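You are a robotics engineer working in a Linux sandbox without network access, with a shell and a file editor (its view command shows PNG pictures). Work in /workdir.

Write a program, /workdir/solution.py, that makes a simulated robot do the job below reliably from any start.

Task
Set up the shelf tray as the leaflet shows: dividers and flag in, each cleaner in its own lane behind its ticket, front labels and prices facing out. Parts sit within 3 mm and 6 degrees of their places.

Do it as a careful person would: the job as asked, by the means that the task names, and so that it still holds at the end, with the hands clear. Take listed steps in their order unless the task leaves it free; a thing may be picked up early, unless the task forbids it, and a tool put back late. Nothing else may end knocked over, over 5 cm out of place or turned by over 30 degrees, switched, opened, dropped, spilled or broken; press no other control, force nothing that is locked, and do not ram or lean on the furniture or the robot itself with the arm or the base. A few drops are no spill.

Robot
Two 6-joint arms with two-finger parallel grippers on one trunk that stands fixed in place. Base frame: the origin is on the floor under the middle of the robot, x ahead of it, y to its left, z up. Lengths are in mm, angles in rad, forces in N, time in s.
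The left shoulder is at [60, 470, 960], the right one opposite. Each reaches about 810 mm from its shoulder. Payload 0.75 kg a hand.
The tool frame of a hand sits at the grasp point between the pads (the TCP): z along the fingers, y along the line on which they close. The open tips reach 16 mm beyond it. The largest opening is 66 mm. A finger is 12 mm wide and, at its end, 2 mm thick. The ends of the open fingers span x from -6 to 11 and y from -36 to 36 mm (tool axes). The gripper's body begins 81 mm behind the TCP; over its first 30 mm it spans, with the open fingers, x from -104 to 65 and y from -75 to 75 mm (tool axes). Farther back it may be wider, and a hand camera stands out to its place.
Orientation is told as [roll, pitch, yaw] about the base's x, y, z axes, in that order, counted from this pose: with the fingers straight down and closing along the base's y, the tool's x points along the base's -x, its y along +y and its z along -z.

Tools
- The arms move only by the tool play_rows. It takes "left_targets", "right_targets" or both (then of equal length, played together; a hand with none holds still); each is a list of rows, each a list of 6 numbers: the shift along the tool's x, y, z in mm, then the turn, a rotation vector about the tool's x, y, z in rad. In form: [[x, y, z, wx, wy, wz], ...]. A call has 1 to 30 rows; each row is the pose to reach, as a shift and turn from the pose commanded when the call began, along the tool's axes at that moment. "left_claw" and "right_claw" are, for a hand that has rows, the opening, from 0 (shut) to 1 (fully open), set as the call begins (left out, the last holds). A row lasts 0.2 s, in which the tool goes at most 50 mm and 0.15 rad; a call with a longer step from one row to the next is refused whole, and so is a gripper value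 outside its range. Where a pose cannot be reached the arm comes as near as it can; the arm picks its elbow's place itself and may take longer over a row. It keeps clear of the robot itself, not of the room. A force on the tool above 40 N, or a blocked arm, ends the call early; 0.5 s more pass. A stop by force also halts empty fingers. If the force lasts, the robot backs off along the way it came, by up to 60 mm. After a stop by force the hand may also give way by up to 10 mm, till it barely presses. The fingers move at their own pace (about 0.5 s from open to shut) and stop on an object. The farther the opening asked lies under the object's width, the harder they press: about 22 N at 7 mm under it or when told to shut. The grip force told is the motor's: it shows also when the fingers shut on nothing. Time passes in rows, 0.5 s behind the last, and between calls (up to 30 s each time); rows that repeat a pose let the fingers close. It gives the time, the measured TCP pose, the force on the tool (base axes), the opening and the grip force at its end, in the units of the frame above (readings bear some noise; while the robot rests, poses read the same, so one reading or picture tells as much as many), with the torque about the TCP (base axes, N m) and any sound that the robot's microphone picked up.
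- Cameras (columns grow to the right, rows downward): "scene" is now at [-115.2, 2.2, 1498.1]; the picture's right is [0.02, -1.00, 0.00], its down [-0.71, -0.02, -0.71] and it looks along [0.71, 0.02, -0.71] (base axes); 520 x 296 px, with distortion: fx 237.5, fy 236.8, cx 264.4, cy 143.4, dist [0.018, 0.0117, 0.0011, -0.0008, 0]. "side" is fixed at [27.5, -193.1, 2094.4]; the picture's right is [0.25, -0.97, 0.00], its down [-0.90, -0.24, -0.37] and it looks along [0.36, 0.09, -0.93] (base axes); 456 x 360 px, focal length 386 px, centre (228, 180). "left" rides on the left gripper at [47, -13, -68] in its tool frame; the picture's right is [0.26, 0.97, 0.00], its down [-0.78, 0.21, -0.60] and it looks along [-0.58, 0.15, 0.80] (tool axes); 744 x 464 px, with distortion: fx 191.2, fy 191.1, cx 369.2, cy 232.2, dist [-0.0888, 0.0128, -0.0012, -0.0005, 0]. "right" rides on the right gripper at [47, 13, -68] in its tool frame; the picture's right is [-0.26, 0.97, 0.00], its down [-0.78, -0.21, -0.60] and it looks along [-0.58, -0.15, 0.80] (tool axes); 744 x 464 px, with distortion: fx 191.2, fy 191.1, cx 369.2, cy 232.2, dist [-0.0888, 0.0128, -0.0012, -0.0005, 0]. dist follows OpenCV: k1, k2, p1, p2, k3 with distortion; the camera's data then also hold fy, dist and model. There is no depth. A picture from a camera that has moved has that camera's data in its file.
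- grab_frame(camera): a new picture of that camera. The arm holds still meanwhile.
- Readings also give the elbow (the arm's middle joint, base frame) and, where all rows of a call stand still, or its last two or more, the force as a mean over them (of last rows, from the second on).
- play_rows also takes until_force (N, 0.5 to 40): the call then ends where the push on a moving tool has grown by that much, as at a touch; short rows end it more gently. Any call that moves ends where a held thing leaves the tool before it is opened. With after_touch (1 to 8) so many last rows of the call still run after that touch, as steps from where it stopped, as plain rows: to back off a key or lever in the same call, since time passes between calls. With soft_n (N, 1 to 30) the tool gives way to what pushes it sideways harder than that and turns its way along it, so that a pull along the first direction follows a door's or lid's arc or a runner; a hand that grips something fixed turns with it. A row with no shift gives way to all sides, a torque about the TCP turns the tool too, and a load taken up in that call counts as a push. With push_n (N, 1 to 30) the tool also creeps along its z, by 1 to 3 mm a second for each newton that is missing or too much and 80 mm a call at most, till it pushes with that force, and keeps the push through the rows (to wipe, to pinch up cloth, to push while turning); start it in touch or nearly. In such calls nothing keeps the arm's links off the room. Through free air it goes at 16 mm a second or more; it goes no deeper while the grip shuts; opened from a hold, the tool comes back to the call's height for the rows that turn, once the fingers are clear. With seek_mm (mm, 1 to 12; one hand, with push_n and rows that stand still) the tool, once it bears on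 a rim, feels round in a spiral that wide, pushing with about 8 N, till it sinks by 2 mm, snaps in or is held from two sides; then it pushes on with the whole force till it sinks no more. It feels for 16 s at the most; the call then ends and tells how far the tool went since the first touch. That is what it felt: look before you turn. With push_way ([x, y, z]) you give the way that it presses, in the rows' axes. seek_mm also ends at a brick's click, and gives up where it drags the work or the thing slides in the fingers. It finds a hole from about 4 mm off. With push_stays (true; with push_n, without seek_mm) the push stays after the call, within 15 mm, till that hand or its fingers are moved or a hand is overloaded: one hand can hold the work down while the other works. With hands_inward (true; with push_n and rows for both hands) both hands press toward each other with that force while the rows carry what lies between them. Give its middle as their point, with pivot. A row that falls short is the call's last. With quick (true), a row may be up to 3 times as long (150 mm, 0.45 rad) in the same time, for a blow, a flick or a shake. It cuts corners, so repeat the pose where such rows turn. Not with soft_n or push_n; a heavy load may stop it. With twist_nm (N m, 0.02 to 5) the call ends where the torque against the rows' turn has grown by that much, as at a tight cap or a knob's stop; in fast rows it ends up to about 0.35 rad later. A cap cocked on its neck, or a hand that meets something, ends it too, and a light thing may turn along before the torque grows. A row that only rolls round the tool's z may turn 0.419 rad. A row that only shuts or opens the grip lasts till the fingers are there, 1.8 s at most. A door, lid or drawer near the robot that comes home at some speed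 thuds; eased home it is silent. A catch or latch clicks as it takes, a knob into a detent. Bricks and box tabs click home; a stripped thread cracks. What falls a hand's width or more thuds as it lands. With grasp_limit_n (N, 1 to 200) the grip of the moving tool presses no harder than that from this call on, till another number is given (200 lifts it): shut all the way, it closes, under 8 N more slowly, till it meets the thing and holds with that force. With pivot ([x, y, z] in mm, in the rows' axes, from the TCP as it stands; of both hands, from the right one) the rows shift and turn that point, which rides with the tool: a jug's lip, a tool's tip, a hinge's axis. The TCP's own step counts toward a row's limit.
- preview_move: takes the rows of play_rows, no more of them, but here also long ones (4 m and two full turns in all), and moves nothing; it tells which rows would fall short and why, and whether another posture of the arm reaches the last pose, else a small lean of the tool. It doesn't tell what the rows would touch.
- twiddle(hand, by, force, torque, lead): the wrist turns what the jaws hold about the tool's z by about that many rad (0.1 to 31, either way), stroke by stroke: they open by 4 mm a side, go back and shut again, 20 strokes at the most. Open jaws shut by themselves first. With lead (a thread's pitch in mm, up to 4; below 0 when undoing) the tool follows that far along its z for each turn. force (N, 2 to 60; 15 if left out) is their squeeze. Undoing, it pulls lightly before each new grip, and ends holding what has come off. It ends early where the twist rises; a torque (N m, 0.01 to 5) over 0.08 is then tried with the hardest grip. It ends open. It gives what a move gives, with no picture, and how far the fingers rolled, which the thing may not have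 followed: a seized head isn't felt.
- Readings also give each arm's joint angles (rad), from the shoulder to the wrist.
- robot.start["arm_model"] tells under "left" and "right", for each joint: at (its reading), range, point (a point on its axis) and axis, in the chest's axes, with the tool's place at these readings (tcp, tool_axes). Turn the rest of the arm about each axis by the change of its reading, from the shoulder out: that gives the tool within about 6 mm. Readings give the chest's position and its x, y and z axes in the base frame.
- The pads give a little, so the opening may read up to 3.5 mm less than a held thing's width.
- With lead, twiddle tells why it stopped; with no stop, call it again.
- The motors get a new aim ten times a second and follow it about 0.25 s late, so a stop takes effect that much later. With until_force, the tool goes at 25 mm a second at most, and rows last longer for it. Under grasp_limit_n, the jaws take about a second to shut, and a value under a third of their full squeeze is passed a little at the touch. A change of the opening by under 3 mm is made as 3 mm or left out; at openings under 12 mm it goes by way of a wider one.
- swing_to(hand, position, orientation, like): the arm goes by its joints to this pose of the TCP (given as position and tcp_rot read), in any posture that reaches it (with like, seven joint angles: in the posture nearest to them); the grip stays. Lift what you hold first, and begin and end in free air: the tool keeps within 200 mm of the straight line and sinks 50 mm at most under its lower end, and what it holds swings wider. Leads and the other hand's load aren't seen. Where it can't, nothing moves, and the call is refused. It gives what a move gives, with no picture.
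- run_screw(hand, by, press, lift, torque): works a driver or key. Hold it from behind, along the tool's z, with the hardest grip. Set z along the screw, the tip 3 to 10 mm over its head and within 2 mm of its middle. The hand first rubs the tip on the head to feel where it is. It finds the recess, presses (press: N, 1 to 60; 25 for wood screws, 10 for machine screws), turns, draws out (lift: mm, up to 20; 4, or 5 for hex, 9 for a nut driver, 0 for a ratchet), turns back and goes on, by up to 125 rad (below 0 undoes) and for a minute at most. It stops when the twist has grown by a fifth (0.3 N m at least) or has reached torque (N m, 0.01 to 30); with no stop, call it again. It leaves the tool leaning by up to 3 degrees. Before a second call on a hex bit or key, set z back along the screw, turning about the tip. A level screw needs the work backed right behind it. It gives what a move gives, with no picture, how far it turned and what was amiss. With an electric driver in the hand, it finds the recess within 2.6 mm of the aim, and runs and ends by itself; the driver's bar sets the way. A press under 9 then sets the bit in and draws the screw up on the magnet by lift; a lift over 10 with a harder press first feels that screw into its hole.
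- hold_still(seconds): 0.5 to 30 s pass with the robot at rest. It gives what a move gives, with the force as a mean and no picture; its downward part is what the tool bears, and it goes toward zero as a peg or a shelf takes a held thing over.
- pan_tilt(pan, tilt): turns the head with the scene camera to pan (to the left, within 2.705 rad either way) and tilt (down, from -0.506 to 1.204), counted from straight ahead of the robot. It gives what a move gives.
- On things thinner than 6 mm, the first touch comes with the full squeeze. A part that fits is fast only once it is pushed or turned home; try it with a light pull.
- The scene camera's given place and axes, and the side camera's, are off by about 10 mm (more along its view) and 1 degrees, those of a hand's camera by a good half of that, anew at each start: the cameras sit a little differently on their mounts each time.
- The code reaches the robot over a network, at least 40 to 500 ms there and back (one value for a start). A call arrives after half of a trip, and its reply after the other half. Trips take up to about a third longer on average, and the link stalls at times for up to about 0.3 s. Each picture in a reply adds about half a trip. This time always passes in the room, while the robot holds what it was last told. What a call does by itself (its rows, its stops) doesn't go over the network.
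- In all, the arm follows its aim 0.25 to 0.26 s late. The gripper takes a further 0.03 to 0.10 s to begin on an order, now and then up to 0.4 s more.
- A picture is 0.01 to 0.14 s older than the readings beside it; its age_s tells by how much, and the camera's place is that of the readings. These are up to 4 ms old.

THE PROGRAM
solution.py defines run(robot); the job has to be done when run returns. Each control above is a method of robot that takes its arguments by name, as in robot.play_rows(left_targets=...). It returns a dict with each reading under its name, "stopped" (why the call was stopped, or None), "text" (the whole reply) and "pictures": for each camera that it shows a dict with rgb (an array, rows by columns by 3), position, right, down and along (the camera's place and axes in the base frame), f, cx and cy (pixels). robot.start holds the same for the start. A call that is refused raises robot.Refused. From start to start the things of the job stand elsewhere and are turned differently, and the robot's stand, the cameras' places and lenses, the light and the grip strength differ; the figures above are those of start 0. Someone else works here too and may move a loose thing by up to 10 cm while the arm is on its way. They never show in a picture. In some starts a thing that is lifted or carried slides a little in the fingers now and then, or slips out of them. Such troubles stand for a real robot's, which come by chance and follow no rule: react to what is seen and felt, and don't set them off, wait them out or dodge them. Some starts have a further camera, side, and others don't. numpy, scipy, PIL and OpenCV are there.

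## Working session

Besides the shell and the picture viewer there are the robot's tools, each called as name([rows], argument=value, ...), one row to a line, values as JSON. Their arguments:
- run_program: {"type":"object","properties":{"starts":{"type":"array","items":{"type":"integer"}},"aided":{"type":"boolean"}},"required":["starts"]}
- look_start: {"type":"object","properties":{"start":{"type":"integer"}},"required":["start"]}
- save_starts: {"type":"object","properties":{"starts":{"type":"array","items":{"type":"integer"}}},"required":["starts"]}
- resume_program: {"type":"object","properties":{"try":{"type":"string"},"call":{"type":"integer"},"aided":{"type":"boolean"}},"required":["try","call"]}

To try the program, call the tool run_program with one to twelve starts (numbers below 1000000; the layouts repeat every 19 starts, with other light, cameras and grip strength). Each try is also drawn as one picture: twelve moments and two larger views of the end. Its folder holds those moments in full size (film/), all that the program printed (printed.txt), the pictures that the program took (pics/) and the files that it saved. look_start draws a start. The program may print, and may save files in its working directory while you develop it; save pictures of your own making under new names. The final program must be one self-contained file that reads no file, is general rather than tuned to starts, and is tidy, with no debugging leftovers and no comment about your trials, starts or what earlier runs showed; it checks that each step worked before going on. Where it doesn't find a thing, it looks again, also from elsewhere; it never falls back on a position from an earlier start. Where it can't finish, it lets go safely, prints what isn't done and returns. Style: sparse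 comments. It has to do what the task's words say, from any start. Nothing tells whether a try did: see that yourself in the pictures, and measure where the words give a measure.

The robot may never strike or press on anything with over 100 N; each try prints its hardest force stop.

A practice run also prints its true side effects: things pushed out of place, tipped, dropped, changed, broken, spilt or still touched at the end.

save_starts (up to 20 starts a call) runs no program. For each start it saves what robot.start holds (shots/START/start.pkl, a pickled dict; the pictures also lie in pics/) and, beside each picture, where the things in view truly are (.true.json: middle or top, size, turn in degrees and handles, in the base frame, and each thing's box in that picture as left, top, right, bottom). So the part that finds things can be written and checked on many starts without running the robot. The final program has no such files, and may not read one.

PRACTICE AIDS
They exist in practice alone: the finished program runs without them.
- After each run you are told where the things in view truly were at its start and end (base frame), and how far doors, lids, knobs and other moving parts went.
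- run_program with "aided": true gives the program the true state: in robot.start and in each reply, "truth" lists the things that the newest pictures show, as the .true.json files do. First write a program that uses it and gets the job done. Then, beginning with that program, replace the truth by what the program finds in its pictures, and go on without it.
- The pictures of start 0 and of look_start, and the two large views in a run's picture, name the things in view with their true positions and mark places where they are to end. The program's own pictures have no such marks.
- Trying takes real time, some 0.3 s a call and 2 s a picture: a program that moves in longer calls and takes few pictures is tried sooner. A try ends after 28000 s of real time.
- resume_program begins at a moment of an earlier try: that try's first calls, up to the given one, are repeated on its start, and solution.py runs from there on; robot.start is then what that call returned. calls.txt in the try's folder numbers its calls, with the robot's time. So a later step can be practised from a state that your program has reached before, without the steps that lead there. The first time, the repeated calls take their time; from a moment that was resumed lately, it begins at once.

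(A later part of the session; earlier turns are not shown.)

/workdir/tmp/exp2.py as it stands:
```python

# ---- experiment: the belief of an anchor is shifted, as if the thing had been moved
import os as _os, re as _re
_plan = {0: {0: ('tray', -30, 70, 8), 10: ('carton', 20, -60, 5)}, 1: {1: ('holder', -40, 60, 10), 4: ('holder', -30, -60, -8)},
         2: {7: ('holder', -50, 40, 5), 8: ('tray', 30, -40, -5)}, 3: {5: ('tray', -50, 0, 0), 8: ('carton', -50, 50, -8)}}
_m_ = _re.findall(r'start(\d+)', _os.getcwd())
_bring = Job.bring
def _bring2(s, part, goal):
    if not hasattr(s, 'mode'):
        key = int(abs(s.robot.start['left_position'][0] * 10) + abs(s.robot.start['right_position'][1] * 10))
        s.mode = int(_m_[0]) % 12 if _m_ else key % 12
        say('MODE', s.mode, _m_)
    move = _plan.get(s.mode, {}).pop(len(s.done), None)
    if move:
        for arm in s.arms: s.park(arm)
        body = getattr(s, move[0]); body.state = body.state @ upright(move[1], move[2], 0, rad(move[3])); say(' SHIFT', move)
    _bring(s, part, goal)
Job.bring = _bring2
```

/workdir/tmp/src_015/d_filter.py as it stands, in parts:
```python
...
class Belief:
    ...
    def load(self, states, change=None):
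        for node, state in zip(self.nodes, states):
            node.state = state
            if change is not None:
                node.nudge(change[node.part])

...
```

run_program(starts=[120,121,122,123,124,125,126,127,128,129,130,131], aided=true)

```text
start 120: the program ran to its end; ended at 1544 s after 776 calls; force stops 0; side effects: none; picture: runs/016_start120/film.png
truly, at the start (base frame, mm): shelf tray middle [407.0, 86.0, 904.0], turned -99.0 degrees; lane divider middle [371.0, 403.0, 916.0], turned -88.0 degrees; lane divider middle [373.0, 363.0, 916.0], turned -88.0 degrees; lane divider middle [374.0, 323.0, 916.0], turned -88.0 degrees; teal price ticket middle [359.0, 460.0, 909.0], turned -88.0 degrees; yellow price ticket middle [312.0, 529.0, 909.0], turned -88.0 degrees; purple price ticket middle [314.0, 458.0, 909.0], turned -88.0 degrees; green price ticket middle [357.0, 531.0, 909.0], turned -88.0 degrees; offer flag middle [417.0, 523.0, 1001.0], turned -88.0 degrees; small bathroom cleaner bottle middle [364.0, -161.0, 969.0], turned -83.0 degrees; small floor cleaner jug middle [366.0, -255.0, 973.0], turned -94.0 degrees; small bleach bottle middle [368.0, -346.0, 956.0], turned -19.0 degrees; small toilet cleaner bottle middle [371.0, -422.0, 959.0], turned -113.0 degrees; small toilet cleaner bottle middle [450.0, -163.0, 959.0], turned 83.0 degrees; small bleach bottle middle [452.0, -248.0, 956.0], turned -129.0 degrees; small bathroom cleaner bottle middle [454.0, -319.0, 969.0], turned -9.0 degrees
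truly, at the end (base frame, mm): shelf tray middle [407.0, 86.0, 904.0], turned -99.0 degrees; lane divider middle [420.0, 164.0, 921.0], turned -99.0 degrees; lane divider middle [408.0, 93.0, 921.0], turned -99.0 degrees; lane divider middle [392.0, -8.0, 921.0], turned -99.0 degrees; teal price ticket middle [347.0, 218.0, 913.0], turned -100.0 degrees; yellow price ticket middle [335.0, 141.0, 913.0], turned -99.0 degrees; purple price ticket middle [320.0, 55.0, 913.0], turned -99.0 degrees; green price ticket middle [306.0, -28.0, 913.0], turned -99.0 degrees; offer flag middle [487.0, 72.0, 1005.0], turned -100.0 degrees; small bathroom cleaner bottle middle [434.0, 125.0, 978.0], turned -100.0 degrees; small floor cleaner jug middle [424.0, 39.0, 981.0], turned -99.0 degrees; small bleach bottle middle [417.0, -47.0, 964.0], turned -100.0 degrees; small toilet cleaner bottle middle [447.0, 201.0, 967.0], turned -99.0 degrees; small toilet cleaner bottle middle [393.0, 211.0, 967.0], turned -100.0 degrees; small bleach bottle middle [357.0, -37.0, 964.0], turned -98.0 degrees; small bathroom cleaner bottle middle [381.0, 134.0, 978.0], turned -100.0 degrees
The tray is set up.

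start 121: the program ran to its end; ended at 1534 s after 733 calls; force stops 0; side effects: none; picture: runs/016_start121/film.png
truly, at the start (base frame, mm): shelf tray middle [353.0, -21.0, 904.0], turned -93.0 degrees; lane divider middle [336.0, 308.0, 916.0], turned -83.0 degrees; lane divider middle [342.0, 268.0, 916.0], turned -83.0 degrees; lane divider middle [347.0, 229.0, 916.0], turned -83.0 degrees; teal price ticket middle [319.0, 363.0, 909.0], turned -83.0 degrees; yellow price ticket middle [265.0, 428.0, 909.0], turned -83.0 degrees; purple price ticket middle [274.0, 357.0, 909.0], turned -83.0 degrees; green price ticket middle [310.0, 434.0, 909.0], turned -83.0 degrees; offer flag middle [371.0, 432.0, 1001.0], turned -83.0 degrees; small bathroom cleaner bottle middle [340.0, -263.0, 969.0], turned -93.0 degrees; small floor cleaner jug middle [325.0, -356.0, 973.0], turned -104.0 degrees; small bleach bottle middle [311.0, -446.0, 956.0], turned -29.0 degrees; small toilet cleaner bottle middle [300.0, -521.0, 959.0], turned -123.0 degrees; small toilet cleaner bottle middle [424.0, -280.0, 959.0], turned 73.0 degrees; small bleach bottle middle [411.0, -364.0, 956.0], turned -139.0 degrees; small bathroom cleaner bottle middle [400.0, -434.0, 969.0], turned -19.0 degrees
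truly, at the end (base frame, mm): shelf tray middle [353.0, -21.0, 904.0], turned -93.0 degrees; lane divider middle [357.0, 57.0, 921.0], turned -93.0 degrees; lane divider middle [353.0, -14.0, 921.0], turned -93.0 degrees; lane divider middle [349.0, -117.0, 921.0], turned -93.0 degrees; teal price ticket middle [278.0, 104.0, 913.0], turned -93.0 degrees; yellow price ticket middle [275.0, 25.0, 913.0], turned -93.0 degrees; purple price ticket middle [271.0, -61.0, 913.0], turned -92.0 degrees; green price ticket middle [267.0, -146.0, 913.0], turned -93.0 degrees; offer flag middle [435.0, -25.0, 1005.0], turned -93.0 degrees; small bathroom cleaner bottle middle [377.0, 21.0, 978.0], turned -93.0 degrees; small floor cleaner jug middle [374.0, -67.0, 981.0], turned -92.0 degrees; small bleach bottle middle [378.0, -152.0, 964.0], turned -94.0 degrees; small toilet cleaner bottle middle [381.0, 98.0, 967.0], turned -93.0 degrees; small toilet cleaner bottle middle [326.0, 102.0, 967.0], turned -92.0 degrees; small bleach bottle middle [318.0, -149.0, 964.0], turned -89.0 degrees; small bathroom cleaner bottle middle [320.0, 23.0, 978.0], turned -94.0 degrees
The tray is set up.

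start 122: the program ran to its end; ended at 1892 s after 787 calls; force stops 0; side effects: none; picture: runs/016_start122/film.png
truly, at the start (base frame, mm): shelf tray middle [390.0, 103.0, 904.0], turned -89.0 degrees; lane divider middle [373.0, 411.0, 916.0], turned -92.0 degrees; lane divider middle [371.0, 371.0, 916.0], turned -92.0 degrees; lane divider middle [370.0, 331.0, 916.0], turned -92.0 degrees; teal price ticket middle [365.0, 469.0, 909.0], turned -92.0 degrees; yellow price ticket middle [322.0, 541.0, 909.0], turned -92.0 degrees; purple price ticket middle [320.0, 470.0, 909.0], turned -92.0 degrees; green price ticket middle [367.0, 540.0, 909.0], turned -92.0 degrees; offer flag middle [427.0, 528.0, 1001.0], turned -92.0 degrees; small bathroom cleaner bottle middle [356.0, -169.0, 969.0], turned -79.0 degrees; small floor cleaner jug middle [363.0, -263.0, 973.0], turned -90.0 degrees; small bleach bottle middle [371.0, -353.0, 956.0], turned -15.0 degrees; small toilet cleaner bottle middle [378.0, -429.0, 959.0], turned -109.0 degrees; small toilet cleaner bottle middle [442.0, -166.0, 959.0], turned 87.0 degrees; small bleach bottle middle [449.0, -251.0, 956.0], turned -125.0 degrees; small bathroom cleaner bottle middle [455.0, -321.0, 969.0], turned -5.0 degrees
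truly, at the end (base frame, mm): shelf tray middle [390.0, 103.0, 904.0], turned -89.0 degrees; lane divider middle [389.0, 182.0, 921.0], turned -89.0 degrees; lane divider middle [389.0, 111.0, 921.0], turned -89.0 degrees; lane divider middle [392.0, 8.0, 921.0], turned -89.0 degrees; teal price ticket middle [308.0, 223.0, 913.0], turned -89.0 degrees; yellow price ticket middle [309.0, 145.0, 913.0], turned -89.0 degrees; purple price ticket middle [310.0, 58.0, 913.0], turned -89.0 degrees; green price ticket middle [311.0, -28.0, 913.0], turned -89.0 degrees; offer flag middle [469.0, 104.0, 1006.0], turned -89.0 degrees; small bathroom cleaner bottle middle [410.0, 146.0, 978.0], turned -90.0 degrees; small floor cleaner jug middle [414.0, 60.0, 981.0], turned -89.0 degrees; small bleach bottle middle [422.0, -26.0, 964.0], turned -90.0 degrees; small toilet cleaner bottle middle [408.0, 224.0, 967.0], turned -89.0 degrees; small toilet cleaner bottle middle [354.0, 224.0, 967.0], turned -89.0 degrees; small bleach bottle middle [361.0, -27.0, 964.0], turned -89.0 degrees; small bathroom cleaner bottle middle [355.0, 146.0, 978.0], turned -89.0 degrees
Not done: flag (no grasp reaches both the flag and its place).

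start 123: the program ran to its end; ended at 1705 s after 765 calls; force stops 0; side effects: none; picture: runs/016_start123/film.png
truly, at the start (base frame, mm): shelf tray middle [415.0, 52.0, 904.0], turned -97.0 degrees; lane divider middle [373.0, 404.0, 916.0], turned -89.0 degrees; lane divider middle [373.0, 364.0, 916.0], turned -89.0 degrees; lane divider middle [374.0, 324.0, 916.0], turned -89.0 degrees; teal price ticket middle [362.0, 461.0, 909.0], turned -89.0 degrees; yellow price ticket middle [316.0, 532.0, 909.0], turned -89.0 degrees; purple price ticket middle [317.0, 461.0, 909.0], turned -89.0 degrees; green price ticket middle [361.0, 532.0, 909.0], turned -89.0 degrees; offer flag middle [421.0, 523.0, 1001.0], turned -89.0 degrees; small bathroom cleaner bottle middle [364.0, -206.0, 969.0], turned -89.0 degrees; small floor cleaner jug middle [356.0, -300.0, 973.0], turned -100.0 degrees; small bleach bottle middle [348.0, -390.0, 956.0], turned -25.0 degrees; small toilet cleaner bottle middle [342.0, -466.0, 959.0], turned -119.0 degrees; small toilet cleaner bottle middle [449.0, -217.0, 959.0], turned 77.0 degrees; small bleach bottle middle [442.0, -302.0, 956.0], turned -135.0 degrees; small bathroom cleaner bottle middle [436.0, -373.0, 969.0], turned -15.0 degrees
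truly, at the end (base frame, mm): shelf tray middle [415.0, 52.0, 904.0], turned -97.0 degrees; lane divider middle [425.0, 130.0, 921.0], turned -97.0 degrees; lane divider middle [417.0, 59.0, 921.0], turned -97.0 degrees; lane divider middle [404.0, -42.0, 921.0], turned -97.0 degrees; teal price ticket middle [350.0, 182.0, 913.0], turned -97.0 degrees; yellow price ticket middle [341.0, 104.0, 913.0], turned -97.0 degrees; purple price ticket middle [330.0, 17.0, 913.0], turned -96.0 degrees; green price ticket middle [320.0, -67.0, 913.0], turned -97.0 degrees; offer flag middle [496.0, 42.0, 1005.0], turned -97.0 degrees; small bathroom cleaner bottle middle [441.0, 92.0, 978.0], turned -97.0 degrees; small floor cleaner jug middle [435.0, 5.0, 981.0], turned -96.0 degrees; small bleach bottle middle [431.0, -79.0, 964.0], turned -96.0 degrees; small toilet cleaner bottle middle [449.0, 170.0, 967.0], turned -97.0 degrees; small toilet cleaner bottle middle [396.0, 176.0, 967.0], turned -97.0 degrees; small bleach bottle middle [372.0, -72.0, 964.0], turned -96.0 degrees; small bathroom cleaner bottle middle [387.0, 99.0, 978.0], turned -97.0 degrees
The tray is set up.

start 124: the program ran to its end; ended at 1378 s after 709 calls; force stops 0; side effects: none; picture: runs/016_start124/film.png
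truly, at the start (base frame, mm): shelf tray middle [361.0, 21.0, 904.0], turned -98.0 degrees; lane divider middle [339.0, 350.0, 916.0], turned -88.0 degrees; lane divider middle [341.0, 310.0, 916.0], turned -88.0 degrees; lane divider middle [342.0, 270.0, 916.0], turned -88.0 degrees; teal price ticket middle [326.0, 407.0, 909.0], turned -88.0 degrees; yellow price ticket middle [279.0, 476.0, 909.0], turned -88.0 degrees; purple price ticket middle [282.0, 405.0, 909.0], turned -88.0 degrees; green price ticket middle [323.0, 477.0, 909.0], turned -88.0 degrees; offer flag middle [384.0, 470.0, 1001.0], turned -88.0 degrees; small bathroom cleaner bottle middle [347.0, -219.0, 969.0], turned -86.0 degrees; small floor cleaner jug middle [343.0, -313.0, 973.0], turned -97.0 degrees; small bleach bottle middle [340.0, -404.0, 956.0], turned -22.0 degrees; small toilet cleaner bottle middle [338.0, -480.0, 959.0], turned -116.0 degrees; small toilet cleaner bottle middle [433.0, -226.0, 959.0], turned 80.0 degrees; small bleach bottle middle [429.0, -311.0, 956.0], turned -132.0 degrees; small bathroom cleaner bottle middle [427.0, -382.0, 969.0], turned -12.0 degrees
truly, at the end (base frame, mm): shelf tray middle [361.0, 21.0, 904.0], turned -98.0 degrees; lane divider middle [372.0, 100.0, 921.0], turned -98.0 degrees; lane divider middle [362.0, 29.0, 921.0], turned -98.0 degrees; lane divider middle [348.0, -72.0, 921.0], turned -98.0 degrees; teal price ticket middle [298.0, 152.0, 913.0], turned -98.0 degrees; yellow price ticket middle [287.0, 75.0, 913.0], turned -98.0 degrees; purple price ticket middle [275.0, -11.0, 913.0], turned -98.0 degrees; green price ticket middle [264.0, -95.0, 913.0], turned -98.0 degrees; offer flag middle [442.0, 10.0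, 1005.0], turned -98.0 degrees; small bathroom cleaner bottle middle [387.0, 61.0, 978.0], turned -99.0 degrees; small floor cleaner jug middle [379.0, -25.0, 981.0], turned -98.0 degrees; small bleach bottle middle [374.0, -110.0, 964.0], turned -98.0 degrees; small toilet cleaner bottle middle [399.0, 139.0, 967.0], turned -98.0 degrees; small toilet cleaner bottle middle [345.0, 146.0, 967.0], turned -97.0 degrees; small bleach bottle middle [313.0, -102.0, 964.0], turned -97.0 degrees; small bathroom cleaner bottle middle [333.0, 69.0, 978.0], turned -98.0 degrees
The tray is set up.

start 125: the program ran to its end; ended at 1554 s after 791 calls; force stops 0; side effects: none; picture: runs/016_start125/film.png
truly, at the start (base frame, mm): shelf tray middle [396.0, -4.0, 904.0], turned -92.0 degrees; lane divider middle [385.0, 300.0, 916.0], turned -90.0 degrees; lane divider middle [385.0, 260.0, 916.0], turned -90.0 degrees; lane divider middle [385.0, 220.0, 916.0], turned -90.0 degrees; teal price ticket middle [375.0, 357.0, 909.0], turned -90.0 degrees; yellow price ticket middle [330.0, 428.0, 909.0], turned -90.0 degrees; purple price ticket middle [330.0, 357.0, 909.0], turned -90.0 degrees; green price ticket middle [375.0, 428.0, 909.0], turned -90.0 degrees; offer flag middle [435.0, 418.0, 1001.0], turned -90.0 degrees; small bathroom cleaner bottle middle [368.0, -295.0, 969.0], turned -88.0 degrees; small floor cleaner jug middle [361.0, -389.0, 973.0], turned -99.0 degrees; small bleach bottle middle [354.0, -480.0, 956.0], turned -24.0 degrees; small toilet cleaner bottle middle [350.0, -555.0, 959.0], turned -118.0 degrees; small toilet cleaner bottle middle [453.0, -305.0, 959.0], turned 78.0 degrees; small bleach bottle middle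 [447.0, -390.0, 956.0], turned -134.0 degrees; small bathroom cleaner bottle middle [442.0, -461.0, 969.0], turned -14.0 degrees
truly, at the end (base frame, mm): shelf tray middle [396.0, -4.0, 904.0], turned -92.0 degrees; lane divider middle [399.0, 76.0, 921.0], turned -92.0 degrees; lane divider middle [396.0, 4.0, 921.0], turned -92.0 degrees; lane divider middle [393.0, -98.0, 921.0], turned -92.0 degrees; teal price ticket middle [321.0, 121.0, 913.0], turned -92.0 degrees; yellow price ticket middle [317.0, 43.0, 913.0], turned -92.0 degrees; purple price ticket middle [314.0, -44.0, 913.0], turned -92.0 degrees; green price ticket middle [310.0, -128.0, 913.0], turned -92.0 degrees; offer flag middle [478.0, -7.0, 1005.0], turned -92.0 degrees; small bathroom cleaner bottle middle [419.0, 39.0, 978.0], turned -92.0 degrees; small floor cleaner jug middle [418.0, -47.0, 981.0], turned -92.0 degrees; small bleach bottle middle [421.0, -133.0, 964.0], turned -95.0 degrees; small toilet cleaner bottle middle [422.0, 117.0, 967.0], turned -92.0 degrees; small toilet cleaner bottle middle [368.0, 120.0, 967.0], turned -91.0 degrees; small bleach bottle middle [362.0, -131.0, 964.0], turned -92.0 degrees; small bathroom cleaner bottle middle [363.0, 42.0, 978.0], turned -93.0 degrees
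The tray is set up.

start 126: the program ran to its end; ended at 1724 s after 829 calls; force stops 0; side effects: none; picture: runs/016_start126/film.png
truly, at the start (base frame, mm): shelf tray middle [428.0, 52.0, 904.0], turned -93.0 degrees; lane divider middle [380.0, 351.0, 916.0], turned -87.0 degrees; lane divider middle [382.0, 311.0, 916.0], turned -87.0 degrees; lane divider middle [384.0, 271.0, 916.0], turned -87.0 degrees; teal price ticket middle [367.0, 408.0, 909.0], turned -87.0 degrees; yellow price ticket middle [319.0, 476.0, 909.0], turned -87.0 degrees; purple price ticket middle [322.0, 405.0, 909.0], turned -87.0 degrees; green price ticket middle [364.0, 479.0, 909.0], turned -87.0 degrees; offer flag middle [424.0, 472.0, 1001.0], turned -87.0 degrees; small bathroom cleaner bottle middle [357.0, -220.0, 969.0], turned -79.0 degrees; small floor cleaner jug middle [366.0, -313.0, 973.0], turned -90.0 degrees; small bleach bottle middle [374.0, -404.0, 956.0], turned -15.0 degrees; small toilet cleaner bottle middle [382.0, -479.0, 959.0], turned -109.0 degrees; small toilet cleaner bottle middle [443.0, -215.0, 959.0], turned 87.0 degrees; small bleach bottle middle [451.0, -300.0, 956.0], turned -125.0 degrees; small bathroom cleaner bottle middle [457.0, -371.0, 969.0], turned -5.0 degrees
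truly, at the end (base frame, mm): shelf tray middle [428.0, 52.0, 904.0], turned -93.0 degrees; lane divider middle [433.0, 131.0, 921.0], turned -93.0 degrees; lane divider middle [429.0, 59.0, 921.0], turned -93.0 degrees; lane divider middle [423.0, -43.0, 921.0], turned -93.0 degrees; teal price ticket middle [354.0, 177.0, 913.0], turned -93.0 degrees; yellow price ticket middle [351.0, 99.0, 913.0], turned -93.0 degrees; purple price ticket middle [346.0, 12.0, 913.0], turned -93.0 degrees; green price ticket middle [342.0, -74.0, 913.0], turned -93.0 degrees; offer flag middle [510.0, 47.0, 1005.0], turned -93.0 degrees; small bathroom cleaner bottle middle [451.0, 94.0, 978.0], turned -93.0 degrees; small floor cleaner jug middle [451.0, 7.0, 981.0], turned -93.0 degrees; small bleach bottle middle [452.0, -77.0, 964.0], turned -93.0 degrees; small toilet cleaner bottle middle [455.0, 171.0, 967.0], turned -93.0 degrees; small toilet cleaner bottle middle [400.0, 174.0, 967.0], turned -92.0 degrees; small bleach bottle middle [392.0, -76.0, 964.0], turned -93.0 degrees; small bathroom cleaner bottle middle [396.0, 97.0, 978.0], turned -93.0 degrees
The tray is set up.

start 127: the program ran to its end; ended at 1480 s after 772 calls; force stops 0; side effects: none; picture: runs/016_start127/film.png
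truly, at the start (base frame, mm): shelf tray middle [453.0, 59.0, 904.0], turned -87.0 degrees; lane divider middle [426.0, 399.0, 916.0], turned -91.0 degrees; lane divider middle [425.0, 359.0, 916.0], turned -91.0 degrees; lane divider middle [425.0, 319.0, 916.0], turned -91.0 degrees; teal price ticket middle [417.0, 456.0, 909.0], turned -91.0 degrees; yellow price ticket middle [374.0, 528.0, 909.0], turned -91.0 degrees; purple price ticket middle [372.0, 457.0, 909.0], turned -91.0 degrees; green price ticket middle [419.0, 527.0, 909.0], turned -91.0 degrees; offer flag middle [479.0, 516.0, 1001.0], turned -91.0 degrees; small bathroom cleaner bottle middle [428.0, -196.0, 969.0], turned -91.0 degrees; small floor cleaner jug middle [416.0, -289.0, 973.0], turned -102.0 degrees; small bleach bottle middle [405.0, -379.0, 956.0], turned -27.0 degrees; small toilet cleaner bottle middle [397.0, -455.0, 959.0], turned -121.0 degrees; small toilet cleaner bottle middle [513.0, -210.0, 959.0], turned 75.0 degrees; small bleach bottle middle [502.0, -295.0, 956.0], turned -137.0 degrees; small bathroom cleaner bottle middle [494.0, -365.0, 969.0], turned -17.0 degrees
truly, at the end (base frame, mm): shelf tray middle [453.0, 59.0, 904.0], turned -87.0 degrees; lane divider middle [449.0, 139.0, 921.0], turned -87.0 degrees; lane divider middle [453.0, 66.0, 921.0], turned -87.0 degrees; lane divider middle [458.0, -36.0, 921.0], turned -87.0 degrees; teal price ticket middle [366.0, 176.0, 913.0], turned -87.0 degrees; yellow price ticket middle [370.0, 98.0, 913.0], turned -87.0 degrees; purple price ticket middle [375.0, 11.0, 913.0], turned -87.0 degrees; green price ticket middle [379.0, -74.0, 913.0], turned -87.0 degrees; offer flag middle [535.0, 63.0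, 1005.0], turned -87.0 degrees; small bathroom cleaner bottle middle [472.0, 103.0, 978.0], turned -87.0 degrees; small floor cleaner jug middle [480.0, 16.0, 981.0], turned -86.0 degrees; small bleach bottle middle [490.0, -69.0, 964.0], turned -87.0 degrees; small toilet cleaner bottle middle [468.0, 182.0, 967.0], turned -87.0 degrees; small toilet cleaner bottle middle [412.0, 179.0, 967.0], turned -86.0 degrees; small bleach bottle middle [429.0, -72.0, 964.0], turned -87.0 degrees; small bathroom cleaner bottle middle [416.0, 101.0, 978.0], turned -87.0 degrees
The tray is set up.

start 128: the program ran to its end; ended at 1499 s after 736 calls; force stops 0; side effects: none; picture: runs/016_start128/film.png
truly, at the start (base frame, mm): shelf tray middle [438.0, -6.0, 904.0], turned -86.0 degrees; lane divider middle [427.0, 299.0, 916.0], turned -96.0 degrees; lane divider middle [423.0, 259.0, 916.0], turned -96.0 degrees; lane divider middle [419.0, 219.0, 916.0], turned -96.0 degrees; teal price ticket middle [422.0, 356.0, 909.0], turned -96.0 degrees; yellow price ticket middle [385.0, 431.0, 909.0], turned -96.0 degrees; purple price ticket middle [378.0, 361.0, 909.0], turned -96.0 degrees; green price ticket middle [429.0, 427.0, 909.0], turned -96.0 degrees; offer flag middle [488.0, 411.0, 1001.0], turned -96.0 degrees; small bathroom cleaner bottle middle [438.0, -256.0, 969.0], turned -80.0 degrees; small floor cleaner jug middle [444.0, -350.0, 973.0], turned -91.0 degrees; small bleach bottle middle [450.0, -441.0, 956.0], turned -16.0 degrees; small toilet cleaner bottle middle [456.0, -516.0, 959.0], turned -110.0 degrees; small toilet cleaner bottle middle [524.0, -255.0, 959.0], turned 86.0 degrees; small bleach bottle middle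 [530.0, -340.0, 956.0], turned -126.0 degrees; small bathroom cleaner bottle middle [534.0, -410.0, 969.0], turned -6.0 degrees
truly, at the end (base frame, mm): shelf tray middle [438.0, -6.0, 904.0], turned -86.0 degrees; lane divider middle [433.0, 73.0, 921.0], turned -86.0 degrees; lane divider middle [438.0, 1.0, 921.0], turned -86.0 degrees; lane divider middle [445.0, -101.0, 921.0], turned -86.0 degrees; teal price ticket middle [350.0, 110.0, 913.0], turned -86.0 degrees; yellow price ticket middle [355.0, 31.0, 913.0], turned -86.0 degrees; purple price ticket middle [361.0, -55.0, 913.0], turned -86.0 degrees; green price ticket middle [366.0, -140.0, 913.0], turned -86.0 degrees; offer flag middle [520.0, -1.0, 1005.0], turned -87.0 degrees; small bathroom cleaner bottle middle [456.0, 37.0, 978.0], turned -87.0 degrees; small floor cleaner jug middle [465.0, -48.0, 981.0], turned -86.0 degrees; small bleach bottle middle [477.0, -132.0, 964.0], turned -88.0 degrees; small toilet cleaner bottle middle [450.0, 116.0, 967.0], turned -86.0 degrees; small toilet cleaner bottle middle [396.0, 113.0, 967.0], turned -85.0 degrees; small bleach bottle middle [418.0, -137.0, 964.0], turned -84.0 degrees; small bathroom cleaner bottle middle [402.0, 35.0, 978.0], turned -87.0 degrees
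The tray is set up.

start 129: the program ran to its end; ended at 1840 s after 828 calls; force stops 0; side effects: none; picture: runs/016_start129/film.png
truly, at the start (base frame, mm): shelf tray middle [472.0, 49.0, 904.0], turned -92.0 degrees; lane divider middle [442.0, 360.0, 916.0], turned -91.0 degrees; lane divider middle [441.0, 320.0, 916.0], turned -91.0 degrees; lane divider middle [440.0, 280.0, 916.0], turned -91.0 degrees; teal price ticket middle [433.0, 418.0, 909.0], turned -91.0 degrees; yellow price ticket middle [390.0, 490.0, 909.0], turned -91.0 degrees; purple price ticket middle [388.0, 419.0, 909.0], turned -91.0 degrees; green price ticket middle [435.0, 489.0, 909.0], turned -91.0 degrees; offer flag middle [495.0, 477.0, 1001.0], turned -91.0 degrees; small bathroom cleaner bottle middle [417.0, -196.0, 969.0], turned -84.0 degrees; small floor cleaner jug middle [417.0, -290.0, 973.0], turned -95.0 degrees; small bleach bottle middle [417.0, -381.0, 956.0], turned -20.0 degrees; small toilet cleaner bottle middle [418.0, -457.0, 959.0], turned -114.0 degrees; small toilet cleaner bottle middle [503.0, -199.0, 959.0], turned 82.0 degrees; small bleach bottle middle [503.0, -284.0, 956.0], turned -130.0 degrees; small bathroom cleaner bottle middle [503.0, -355.0, 969.0], turned -10.0 degrees
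truly, at the end (base frame, mm): shelf tray middle [472.0, 49.0, 904.0], turned -92.0 degrees; lane divider middle [476.0, 128.0, 921.0], turned -92.0 degrees; lane divider middle [473.0, 56.0, 921.0], turned -92.0 degrees; lane divider middle [469.0, -46.0, 921.0], turned -93.0 degrees; teal price ticket middle [397.0, 174.0, 913.0], turned -92.0 degrees; yellow price ticket middle [394.0, 95.0, 913.0], turned -92.0 degrees; purple price ticket middle [390.0, 8.0, 913.0], turned -92.0 degrees; green price ticket middle [387.0, -77.0, 913.0], turned -92.0 degrees; offer flag middle [553.0, 46.0, 1005.0], turned -93.0 degrees; small bathroom cleaner bottle middle [494.0, 91.0, 978.0], turned -93.0 degrees; small floor cleaner jug middle [495.0, 5.0, 981.0], turned -92.0 degrees; small bleach bottle middle [498.0, -81.0, 964.0], turned -93.0 degrees; small toilet cleaner bottle middle [498.0, 170.0, 967.0], turned -92.0 degrees; small toilet cleaner bottle middle [443.0, 172.0, 967.0], turned -92.0 degrees; small bleach bottle middle [437.0, -78.0, 964.0], turned -92.0 degrees; small bathroom cleaner bottle middle [440.0, 94.0, 978.0], turned -92.0 degrees
The tray is set up.

start 130: the program ran to its end; ended at 1729 s after 839 calls; force stops 0; side effects: none; picture: runs/016_start130/film.png
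truly, at the start (base frame, mm): shelf tray middle [413.0, 40.0, 904.0], turned -89.0 degrees; lane divider middle [388.0, 363.0, 916.0], turned -85.0 degrees; lane divider middle [392.0, 323.0, 916.0], turned -85.0 degrees; lane divider middle [395.0, 283.0, 916.0], turned -85.0 degrees; teal price ticket middle [374.0, 418.0, 909.0], turned -85.0 degrees; yellow price ticket middle [323.0, 485.0, 909.0], turned -85.0 degrees; purple price ticket middle [329.0, 415.0, 909.0], turned -85.0 degrees; green price ticket middle [368.0, 489.0, 909.0], turned -85.0 degrees; offer flag middle [428.0, 484.0, 1001.0], turned -85.0 degrees; small bathroom cleaner bottle middle [368.0, -229.0, 969.0], turned -88.0 degrees; small floor cleaner jug middle [361.0, -323.0, 973.0], turned -99.0 degrees; small bleach bottle middle [355.0, -414.0, 956.0], turned -24.0 degrees; small toilet cleaner bottle middle [350.0, -489.0, 959.0], turned -118.0 degrees; small toilet cleaner bottle middle [454.0, -239.0, 959.0], turned 78.0 degrees; small bleach bottle middle [448.0, -324.0, 956.0], turned -134.0 degrees; small bathroom cleaner bottle middle [443.0, -395.0, 969.0], turned -14.0 degrees
truly, at the end (base frame, mm): shelf tray middle [413.0, 40.0, 904.0], turned -89.0 degrees; lane divider middle [412.0, 119.0, 921.0], turned -89.0 degrees; lane divider middle [413.0, 47.0, 921.0], turned -89.0 degrees; lane divider middle [415.0, -55.0, 921.0], turned -89.0 degrees; teal price ticket middle [331.0, 160.0, 913.0], turned -89.0 degrees; yellow price ticket middle [332.0, 81.0, 913.0], turned -89.0 degrees; purple price ticket middle [333.0, -5.0, 913.0], turned -89.0 degrees; green price ticket middle [335.0, -91.0, 913.0], turned -89.0 degrees; offer flag middle [495.0, 41.0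, 1005.0], turned -89.0 degrees; small bathroom cleaner bottle middle [434.0, 83.0, 978.0], turned -89.0 degrees; small floor cleaner jug middle [438.0, -3.0, 981.0], turned -89.0 degrees; small bleach bottle middle [446.0, -89.0, 964.0], turned -90.0 degrees; small toilet cleaner bottle middle [431.0, 161.0, 967.0], turned -89.0 degrees; small toilet cleaner bottle middle [376.0, 160.0, 967.0], turned -89.0 degrees; small bleach bottle middle [386.0, -89.0, 964.0], turned -89.0 degrees; small bathroom cleaner bottle middle [378.0, 81.0, 978.0], turned -89.0 degrees
The tray is set up.

start 131: the program ran to its end; ended at 1597 s after 800 calls; force stops 0; side effects: none; picture: runs/016_start131/film.png
truly, at the start (base frame, mm): shelf tray middle [381.0, 39.0, 904.0], turned -89.0 degrees; lane divider middle [379.0, 355.0, 916.0], turned -91.0 degrees; lane divider middle [378.0, 315.0, 916.0], turned -91.0 degrees; lane divider middle [377.0, 275.0, 916.0], turned -91.0 degrees; teal price ticket middle [371.0, 412.0, 909.0], turned -91.0 degrees; yellow price ticket middle [327.0, 484.0, 909.0], turned -91.0 degrees; purple price ticket middle [326.0, 413.0, 909.0], turned -91.0 degrees; green price ticket middle [372.0, 483.0, 909.0], turned -91.0 degrees; offer flag middle [432.0, 471.0, 1001.0], turned -91.0 degrees; small bathroom cleaner bottle middle [394.0, -212.0, 969.0], turned -92.0 degrees; small floor cleaner jug middle [381.0, -305.0, 973.0], turned -103.0 degrees; small bleach bottle middle [368.0, -395.0, 956.0], turned -28.0 degrees; small toilet cleaner bottle middle [359.0, -471.0, 959.0], turned -122.0 degrees; small toilet cleaner bottle middle [478.0, -228.0, 959.0], turned 74.0 degrees; small bleach bottle middle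 [467.0, -312.0, 956.0], turned -138.0 degrees; small bathroom cleaner bottle middle [457.0, -382.0, 969.0], turned -18.0 degrees
truly, at the end (base frame, mm): shelf tray middle [381.0, 39.0, 904.0], turned -89.0 degrees; lane divider middle [380.0, 118.0, 921.0], turned -89.0 degrees; lane divider middle [382.0, 46.0, 921.0], turned -89.0 degrees; lane divider middle [382.0, -56.0, 921.0], turned -89.0 degrees; teal price ticket middle [298.0, 159.0, 913.0], turned -89.0 degrees; yellow price ticket middle [300.0, 81.0, 913.0], turned -89.0 degrees; purple price ticket middle [302.0, -6.0, 913.0], turned -89.0 degrees; green price ticket middle [303.0, -92.0, 913.0], turned -89.0 degrees; offer flag middle [463.0, 40.0, 1005.0], turned -89.0 degrees; small bathroom cleaner bottle middle [401.0, 82.0, 978.0], turned -88.0 degrees; small floor cleaner jug middle [407.0, -5.0, 981.0], turned -89.0 degrees; small bleach bottle middle [414.0, -90.0, 964.0], turned -89.0 degrees; small toilet cleaner bottle middle [400.0, 162.0, 967.0], turned -89.0 degrees; small toilet cleaner bottle middle [345.0, 159.0, 967.0], turned -88.0 degrees; small bleach bottle middle [353.0, -91.0, 964.0], turned -88.0 degrees; small bathroom cleaner bottle middle [346.0, 80.0, 978.0], turned -89.0 degrees
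The tray is set up.
```

```bash
cd /workdir; for r in 120 121 122 123 124 125 126 127 128 129 130 131; do echo "== $r"; grep -E "MODE|SHIFT|RELEASED flag|end flag" runs/016_start$r/trace.txt | sed -E 's/ +/ /g' | cut -c1-150; done; for r in runs/016_*; do python3 dev/score.py $(basename $r) 2>&1 | cut -c1-250; done
```

```text
== 120
[23 p9 59s] MODE 0 ['120']
[25 p9 80s] SHIFT ('tray', -30, 70, 8)
[338 p122 620s] RELEASED flag [-0.1 0. 0.3 0.1 -0. 0.2] true-bel [-1.4 -1.4 -0.5 -0.9] | tray true-bel [-0.8 -0.8 -0.1 0.3]
[463 p162 858s] SHIFT ('carton', 20, -60, 5)
 end flag [-0.1 0. 0.4 0.1 -0.1 -0. ] true-bel [-1.4 -1.4 -0.6 -0.7]
== 121
[23 p9 60s] MODE 1 ['121']
[93 p33 204s] SHIFT ('holder', -40, 60, 10)
[243 p87 508s] SHIFT ('holder', -30, -60, -8)
[388 p139 788s] RELEASED flag [ 0. -0.1 0. -0.4 -0.5 1.7] true-bel [ 4.3 -0.2 -0.5 -1.6] | tray true-bel [ 3.3 0.1 -0.5 0.2]
 end flag [ 0. -0. 0.2 -0.2 -0.4 1.5] true-bel [ 3.8 0.7 -0.5 -1.5]
== 122
[23 p9 67s] MODE 2 ['122']
[290 p105 647s] SHIFT ('holder', -50, 40, 5)
[335 p121 750s] RELEASED flag [-0.1 0.1 0.1 0.1 0.1 0.1] true-bel [-4.5 -1.9 -0.3 -0.5] | tray true-bel [-3.8 -1.2 0.2 -0.4]
[337 p121 765s] SHIFT ('tray', 30, -40, -5)
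 end flag [-0.1 0.1 0.5 -0. -1.5 -0.8] true-bel [-3.6 -2.3 -1.1 0.4]
== 123
[23 p9 67s] MODE 3 ['123']
[226 p81 494s] SHIFT ('tray', -50, 0, 0)
[339 p122 729s] RELEASED flag [-0.1 -0. 0.3 0.1 -0. 0.3] true-bel [ 4.8 -1.4 -0.3 -0.6] | tray true-bel [ 5.1 -1.3 0. -0.3]
[341 p122 743s] SHIFT ('carton', -50, 50, -8)
 end flag [-0.1 -0.1 0.4 0.1 -0.1 0.2] true-bel [ 5.7 -1.2 -0.5 -0.7]
== 124
[23 p9 60s] MODE 4 ['124']
[325 p117 596s] RELEASED flag [-0.1 -0.2 0.2 0.1 0.1 0.6] true-bel [-0.9 2.9 -0.5 -0.2] | tray true-bel [-0.9 1.6 -0. 0.3]
 end flag [-0.1 -0.2 0.2 0.1 0.1 0.4] true-bel [-0.6 2.6 -0.8 -0.4]
== 125
[24 p9 67s] MODE 5 ['125']
[367 p129 685s] RELEASED flag [-0.1 0. -0.1 0.4 -1.4 0.4] true-bel [-3.3 0.6 0.1 0.1] | tray true-bel [-3.3 -0.7 -0.2 0.5]
[399 p141 730s] RELEASED flag [-0.1 -0.1 0.1 0.2 0. 1.1] true-bel [-3.4 0.2 -0.2 -0.7] | tray true-bel [-3.4 -0.9 -0.2 0.5]
 end flag [-0.1 -0.1 0.4 0.1 -0.1 -0.3] true-bel [-3.7 -0.3 -0.2 0.5]
== 126
[23 p9 62s] MODE 6 ['126']
[335 p121 654s] RELEASED flag [-0.2 0.1 0.2 0.1 0. -0.2] true-bel [-1.8 -3.1 -0.3 -0.7] | tray true-bel [-2.1 -2.5 0. -0.9]
 end flag [-0.3 0. 0.3 0.1 0. -0.4] true-bel [-2. -4.8 -0.7 -0.6]
== 127
[23 p9 59s] MODE 7 ['127']
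[352 p129 632s] RELEASED flag [0.1 0.1 0.1 0.1 0.2 0.1] true-bel [ 2.7 7.4 -0.2 1. ] | tray true-bel [ 2.9 6.2 -0. 1.1]
 end flag [0. 0.1 0.2 0.1 0.1 0.1] true-bel [ 2.9 7.8 -0.4 1.1]
== 128
[23 p9 64s] MODE 8 ['128']
[366 p129 712s] RELEASED flag [-0.2 -0. -0. 0.2 0. 0.6] true-bel [ 4.2 6.2 -0.2 -0.5] | tray true-bel [ 3.8 5. -0.1 1.1]
 end flag [-0.2 0.1 0.5 -0.1 -0.4 -1.1] true-bel [ 4.7 5.2 -0.6 1.2]
== 129
[23 p9 67s] MODE 9 ['129']
[362 p129 747s] RELEASED flag [-0.2 -0. 0.2 0.2 -0.1 0.6] true-bel [ 1.8 -6. -0.3 -2.1] | tray true-bel [ 2.4 -5.6 -0.2 -0.5]
 end flag [-0.2 -0. 0.5 0. -0.4 -0.5] true-bel [ 2.1 -7.5 -0.8 -1.1]
== 130
[23 p9 63s] MODE 10 ['130']
[373 p131 728s] RELEASED flag [-0.2 -0. 0.2 0.1 -0.7 0.6] true-bel [-2.3 5.7 -0.3 1. ] | tray true-bel [-2.2 4.7 0.1 0.7]
[405 p143 778s] RELEASED flag [-0.2 -0. 0.1 0.1 0.3 0.1] true-bel [-2.3 5.6 -0.2 0.5] | tray true-bel [-2.2 4.8 0.1 0.6]
 end flag [-0.2 0. 0.2 0. 0.2 0. ] true-bel [-2.4 4.3 -0.6 0.7]
== 131
[23 p9 62s] MODE 11 ['131']
[359 p129 675s] RELEASED flag [-0.2 0.1 0.2 0.1 1.2 0. ] true-bel [-8.2 10.1 -0.5 1.7] | tray true-bel [-8. 7.9 -0.2 1.8]
[390 p141 719s] RELEASED flag [-0.2 0. 0.1 0.1 0.1 0. ] true-bel [-7.7 10.3 -0.4 1.7] | tray true-bel [-7.9 8. -0.2 1.7]
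 end flag [-0.3 0.2 0.4 0.1 -0.3 0.2] true-bel [-6.8 10.2 -0.8 1.5]
016_start120 [776 p262 1544s] END cpu 277 {'hops': 23, 'pickF': 1, 'inspF': 2, 'find': 3, 'noview': 1, 'fitF': 11, 'jump': 5, 'over': 3}
    
016_start121 [733 p249 1534s] END cpu 272 {'hops': 23, 'pickF': 2, 'find': 4, 'noview': 1, 'fitF': 11, 'jump': 11, 'odd': 1, 'over': 3}
    
016_start122 [787 p264 1892s] END cpu 306 {'hops': 23, 'pickF': 1, 'inspF': 2, 'find': 4, 'noview': 1, 'fitF': 11, 'jump': 10, 'over': 3}
    flagB(-3,-0,1;0)!!
016_start123 [765 p261 1705s] END cpu 271 {'hops': 23, 'pickF': 1, 'inspF': 2, 'find': 2, 'fitF': 14, 'jump': 5, 'over': 3}
    
016_start124 [709 p243 1378s] END cpu 280 {'hops': 21, 'find': 2, 'fitF': 5, 'jump': 10, 'over': 1}
    
016_start125 [791 p260 1554s] END cpu 281 {'hops': 22, 'lowerF': 1, 'find': 1, 'fitF': 3, 'jump': 5, 'over': 1}
    
016_start126 [829 p278 1724s] END cpu 305 {'hops': 24, 'find': 2, 'fitF': 4, 'jump': 1, 'over': 1}
    
016_start127 [772 p264 1480s] END cpu 268 {'hops': 23, 'find': 1, 'fitF': 8, 'jump': 6, 'over': 1}
    
016_start128 [736 p246 1499s] END cpu 255 {'hops': 22, 'pickF': 1, 'find': 2, 'fitF': 3, 'jump': 3, 'over': 1}
    
016_start129 [828 p274 1840s] END cpu 279 {'hops': 24, 'find': 1, 'fitF': 3, 'jump': 7, 'over': 1}
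    
016_start130 [839 p285 1729s] END cpu 290 {'hops': 25, 'find': 2, 'fitF': 1, 'jump': 19, 'odd': 1, 'over': 1}
    
016_start131 [800 p276 1597s] END cpu 290 {'hops': 24, 'find': 1, 'fitF': 5, 'jump': 12, 'over': 1}
    
```

```bash
cd /workdir && cat > tmp/flagu.py <<'EOF'
import sys,pickle,numpy as np,re
np.set_printoptions(precision=1,suppress=True,linewidth=200)
for name in sys.argv[1:]:
    f=open(f'/workdir/runs/{name}/log.pkl','rb'); n=0; last=None; out=[]
    while True:
        try: k,v=pickle.load(f)
        except EOFError: break
        if k!='log': continue
        n+=1; tr=v[2].get('truth')
        if not tr: continue
        fl=[t for t in tr if 'flag' in t['name']]; ty=[t for t in tr if 'tray' in t['name']]
        if ty: T=ty[0]
        if not fl: continue
        a=np.radians(T['yaw']+90); R=np.array([[np.cos(a),np.sin(a)],[-np.sin(a),np.cos(a)]])
        e=R@(np.array(fl[0]['centre'][:2])-T['centre'][:2])-(82,0)
        if np.abs(e).max()>10: continue
        cur=np.r_[e,fl[0]['centre'][2],fl[0]['tilt'],fl[0]['yaw']-T['yaw']]
        if last is None or np.abs(cur-last).max()>.35: out.append(f'{n}:{cur}'); last=cur
    print(name,' '.join(out))
EOF
python3 tmp/flagu.py 016_start12{0,1,2,3,4,5,6,7,8,9} 016_start13{0,1} | sed -E 's/ +/ /g; s/\[ /[/g' | cut -c1-520
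```

```text
016_start120 314:[-1.6 -2.5 1066. 1. -1. ] 318:[-1.6 -2.5 1050. 1. -1. ] 319:[-1.6 -2.5 1049. 1. -1. ] 320:[-1.6 -2.5 1046. 0. -1. ] 321:[-1.8 -1.5 1050. 0. -1. ] 324:[0. -0.2 1048. 1. -1. ] 325:[-0.8 -1.3 1046. 1. -1. ] 326:[-0.6 -2.3 1043. 0. -1. ] 327:[0. -0.2 1045. 0. -1. ] 328:[0.2 -1.2 1039. 0. -1. ] 329:[0. -0.2 1034. 0. -1. ] 330:[-0.8 -1.3 1006. 0. -1. ] 333:[0.2 -1.2 1007. 0. -1. ] 334:[-0.6 -2.3 1006. 0. -1. ] 335:[-0.8 -1.3 1006. 0. -1. ] 336:[-0.8 -1.3 1005. 0. -1. ]
016_start121 368:[-0.9 0.2 1065. 1. 0. ] 371:[-0.8 -0.8 1052. 0. 1. ] 374:[-0.8 -0.8 1046. 0. 0. ] 375:[-0.8 -0.8 1044. 0. 0. ] 376:[1.2 -1.6 1049. 1. 0. ] 377:[0.1 -0.7 1043. 0. 0. ] 378:[0.1 -0.7 1038. 0. 1. ] 379:[0.1 0.3 1033. 0. 1. ] 380:[0.1 -0.7 1006. 0. 0. ] 384:[0.1 0.3 1006. 0. 0. ] 412:[0.1 0.3 1005. 0. 0. ]
016_start122 318:[0. 1.6 1062. 0. 0. ] 321:[-1. -0.4 1049. 0. -1. ] 324:[-1. -0.4 1045. 0. 0. ] 325:[-1. -0.4 1037. 0. 0. ] 326:[-1. -0.4 1034. 0. 0. ] 327:[0. -0.4 1006. 0. 0. ] 330:[-1. -0.4 1006. 0. 0. ] 331:[-2. -0.4 1006. 1. 0. ] 332:[-1. -0.4 1006. 0. 0. ] 356:[-1. -0.4 1005. 0. 0. ] 359:[-3. -0.4 1006. 1. 0. ]
016_start123 317:[1.6 0.2 1064. 0. 0. ] 318:[1.5 1.2 1064. 0. 0. ] 320:[1.4 2.2 1049. 0. 1. ] 321:[-0.4 -0.1 1048. 0. 0. ] 323:[-0.5 0.9 1048. 0. 0. ] 324:[-0.4 -0.1 1045. 0. 0. ] 325:[-0.4 -0.1 1039. 1. 0. ] 326:[-0.5 0.9 1032. 0. 0. ] 327:[-0.4 -0.1 1006. 0. 0. ] 331:[-0.5 0.9 1007. 0. 0. ] 334:[-0.4 -0.1 1006. 0. 0. ] 335:[-0.3 -1. 1006. 0. 0. ] 336:[-0.4 -0.1 1006. 0. 0. ] 377:[-0.4 -0.1 1005. 0. 0. ]
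016_start124 304:[4.6 2.1 1065. 0. 2. ] 307:[-0.3 0.4 1050. 1. 1. ] 310:[-0.3 0.4 1045. 1. 0. ] 311:[-0.5 2.4 1045. 1. 1. ] 312:[-0.3 0.4 1044. 0. 1. ] 313:[-0.3 0.4 1039. 1. 1. ] 314:[-1.2 0.2 1034. 0. 1. ] 315:[-0.1 -0.6 1006. 0. 0. ] 318:[-1.4 1.2 1007. 0. 0. ] 320:[-0.4 1.4 1007. 0. 0. ] 321:[-0.4 1.4 1006. 0. 0. ] 322:[-0.3 0.4 1006. 0. 0. ] 349:[-0.3 0.4 1005. 0. 0. ]
016_start125 350:[1. 0.9 1066. 0. 0. ] 353:[1. 0.9 1050. 0. 0. ] 356:[0.1 -0.1 1045. 0. 0. ] 357:[0.1 -0.1 1039. 0. 0. ] 358:[0.1 -0.1 1033. 0. 0. ] 359:[0.1 -0.1 1006. 0. 0. ] 362:[0.1 -0.1 1007. 0. -1. ] 363:[-2.9 -0.2 1006. 1. 0. ] 377:[-1.9 -0.2 1013. 1. 0. ] 378:[-2.9 -0.2 1067. 1. 1. ] 379:[-2.9 -0.2 1068. 1. 1. ] 381:[0. 0.9 1065. 0. 0. ] 385:[0. 0.9 1050. 0. 0. ] 388:[1. 0.9 1046. 0. 0. ] 389:[1. 0.9 1038. 0. 0. ] 390:[1.1 -0.1 1038. 1. 0. ] 391:[0. 0.9 1006. 1. 0. ] 394:[0. 0.9 1006. 0. 0. ] 396:[0.1 -0.1 
016_start126 306:[2. 1.4 1064. 0. 0. ] 309:[0.1 0.3 1049. 0. 0. ] 312:[0.1 -0.7 1044. 0. 0. ] 313:[0.1 -0.7 1038. 0. 0. ] 314:[0.1 -0.7 1038. 0. -1. ] 315:[0.1 -0.7 1049. 0. -1. ] 318:[1.1 0.3 1045. 0. -1. ] 319:[1.1 -0.6 1038. 0. -1. ] 321:[1.1 -0.6 1048. 1. 0. ] 324:[0.1 0.3 1045. 0. -1. ] 325:[1.1 0.3 1042. 0. -1. ] 326:[1.1 0.3 1030. 1. -1. ] 327:[1.1 -0.6 1006. 0. -1. ] 330:[0.1 0.3 1006. 0. -1. ] 331:[0.1 0.3 1006. 0. 0. ] 333:[0.1 0.3 1005. 0. 0. ] 360:[0.1 -0.7 1005. 0. 0. ]
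016_start127 335:[0.1 -0.3 1066. 0. 0. ] 338:[0.1 -0.3 1050. 0. -1. ] 339:[0.1 -0.3 1050. 1. -1. ] 341:[-0.9 -0.2 1047. 0. -1. ] 342:[-0.9 -0.2 1038. 1. -1. ] 343:[-0.8 0.8 1034. 1. 0. ] 344:[-0.9 -0.2 1006. 0. -1. ] 347:[-0.9 -0.2 1008. 0. 0. ] 348:[0. -1.3 1006. 0. 0. ] 349:[0.1 -0.3 1006. 0. 0. ] 350:[0.1 -0.3 1005. 0. 0. ]
016_start128 347:[2.3 1.1 1065. 1. 0. ] 350:[1.1 -0.8 1051. 1. 0. ] 353:[0.1 -1.7 1047. 0. -1. ] 354:[0.2 0.3 1047. 1. -1. ] 355:[0.1 -0.7 1039. 0. -1. ] 356:[0.1 -0.7 1033. 0. -1. ] 357:[1.1 -1.8 1006. 0. -1. ] 360:[0.1 -1.7 1007. 0. -1. ] 361:[0.1 -0.7 1008. 0. -1. ] 362:[0.1 -1.7 1006. 1. -1. ] 363:[0.1 -0.7 1006. 0. -1. ] 364:[0.1 -0.7 1005. 0. -1. ]
016_start129 345:[2. 1.9 1065. 0. -1. ] 348:[1. 0.9 1049. 0. -1. ] 351:[1.1 -0.1 1046. 0. -1. ] 352:[0.1 -0.1 1038. 0. -1. ] 353:[0.1 -0.1 1034. 0. -1. ] 354:[0.1 -0.1 1007. 0. -1. ] 357:[0.1 -0.1 1006. 0. -1. ] 358:[0.1 -1.1 1006. 0. -1. ] 359:[-0.9 -0.2 1006. 0. -1. ] 388:[-0.9 -0.2 1005. 0. -1. ]
016_start130 350:[0. 1.6 1064. 1. 0. ] 353:[2. 0.5 1050. 2. 1. ] 356:[3. 0.5 1046. 2. 1. ] 357:[2. 1.5 1046. 2. 2. ] 358:[2. 0.5 1045. 2. 1. ] 359:[2. 0.5 1038. 2. 1. ] 360:[3. 1.5 1033. 2. 2. ] 361:[2. -0.5 1007. 1. 1. ] 364:[-2. -1.4 1006. 1. 1. ] 365:[-2. -0.4 1007. 1. 1. ] 366:[-2. -1.4 1006. 1. 1. ] 368:[-1. -0.4 1006. 0. 1. ] 369:[-2. -0.4 1006. 1. 1. ] 384:[-2. -0.4 1013. 1. 1. ] 385:[-2. -0.4 1065. 1. 1. ] 388:[-1. -0.4 1063. 0. 0. ] 390:[-1. -0.4 1064. 0. 0. ] 391:[-1. 0.6 1045. 1. 1. ] 393:[-1. 0.6 1044. 
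016_start131 340:[0. 0.6 1066. 1. 0. ] 343:[0. -0.4 1050. 0. 0. ] 344:[0. 0.6 1050. 0. 0. ] 346:[-1. -0.4 1045. 0. 0. ] 347:[-1. -0.4 1045. 0. -1. ] 348:[0. -0.4 1038. 0. -1. ] 349:[-1. -0.4 1031. 0. 0. ] 350:[0. 0.6 1006. 0. -1. ] 353:[0. -0.4 1007. 0. -1. ] 354:[0. -0.4 1006. 0. -1. ] 355:[2. -0.5 1006. 1. -1. ] 356:[2. -0.5 1006. 1. 0. ] 368:[2. -1.5 1006. 1. 0. ] 369:[2. -1.5 1013. 1. 0. ] 370:[1. -2.4 1061. 2. -1. ] 373:[-0. -1.4 1065. 0. 0. ] 376:[-1. -0.4 1050. 0. 0. ] 377:[-1. -0.4 1049. 0. 0. ] 379:[0. -0.
```

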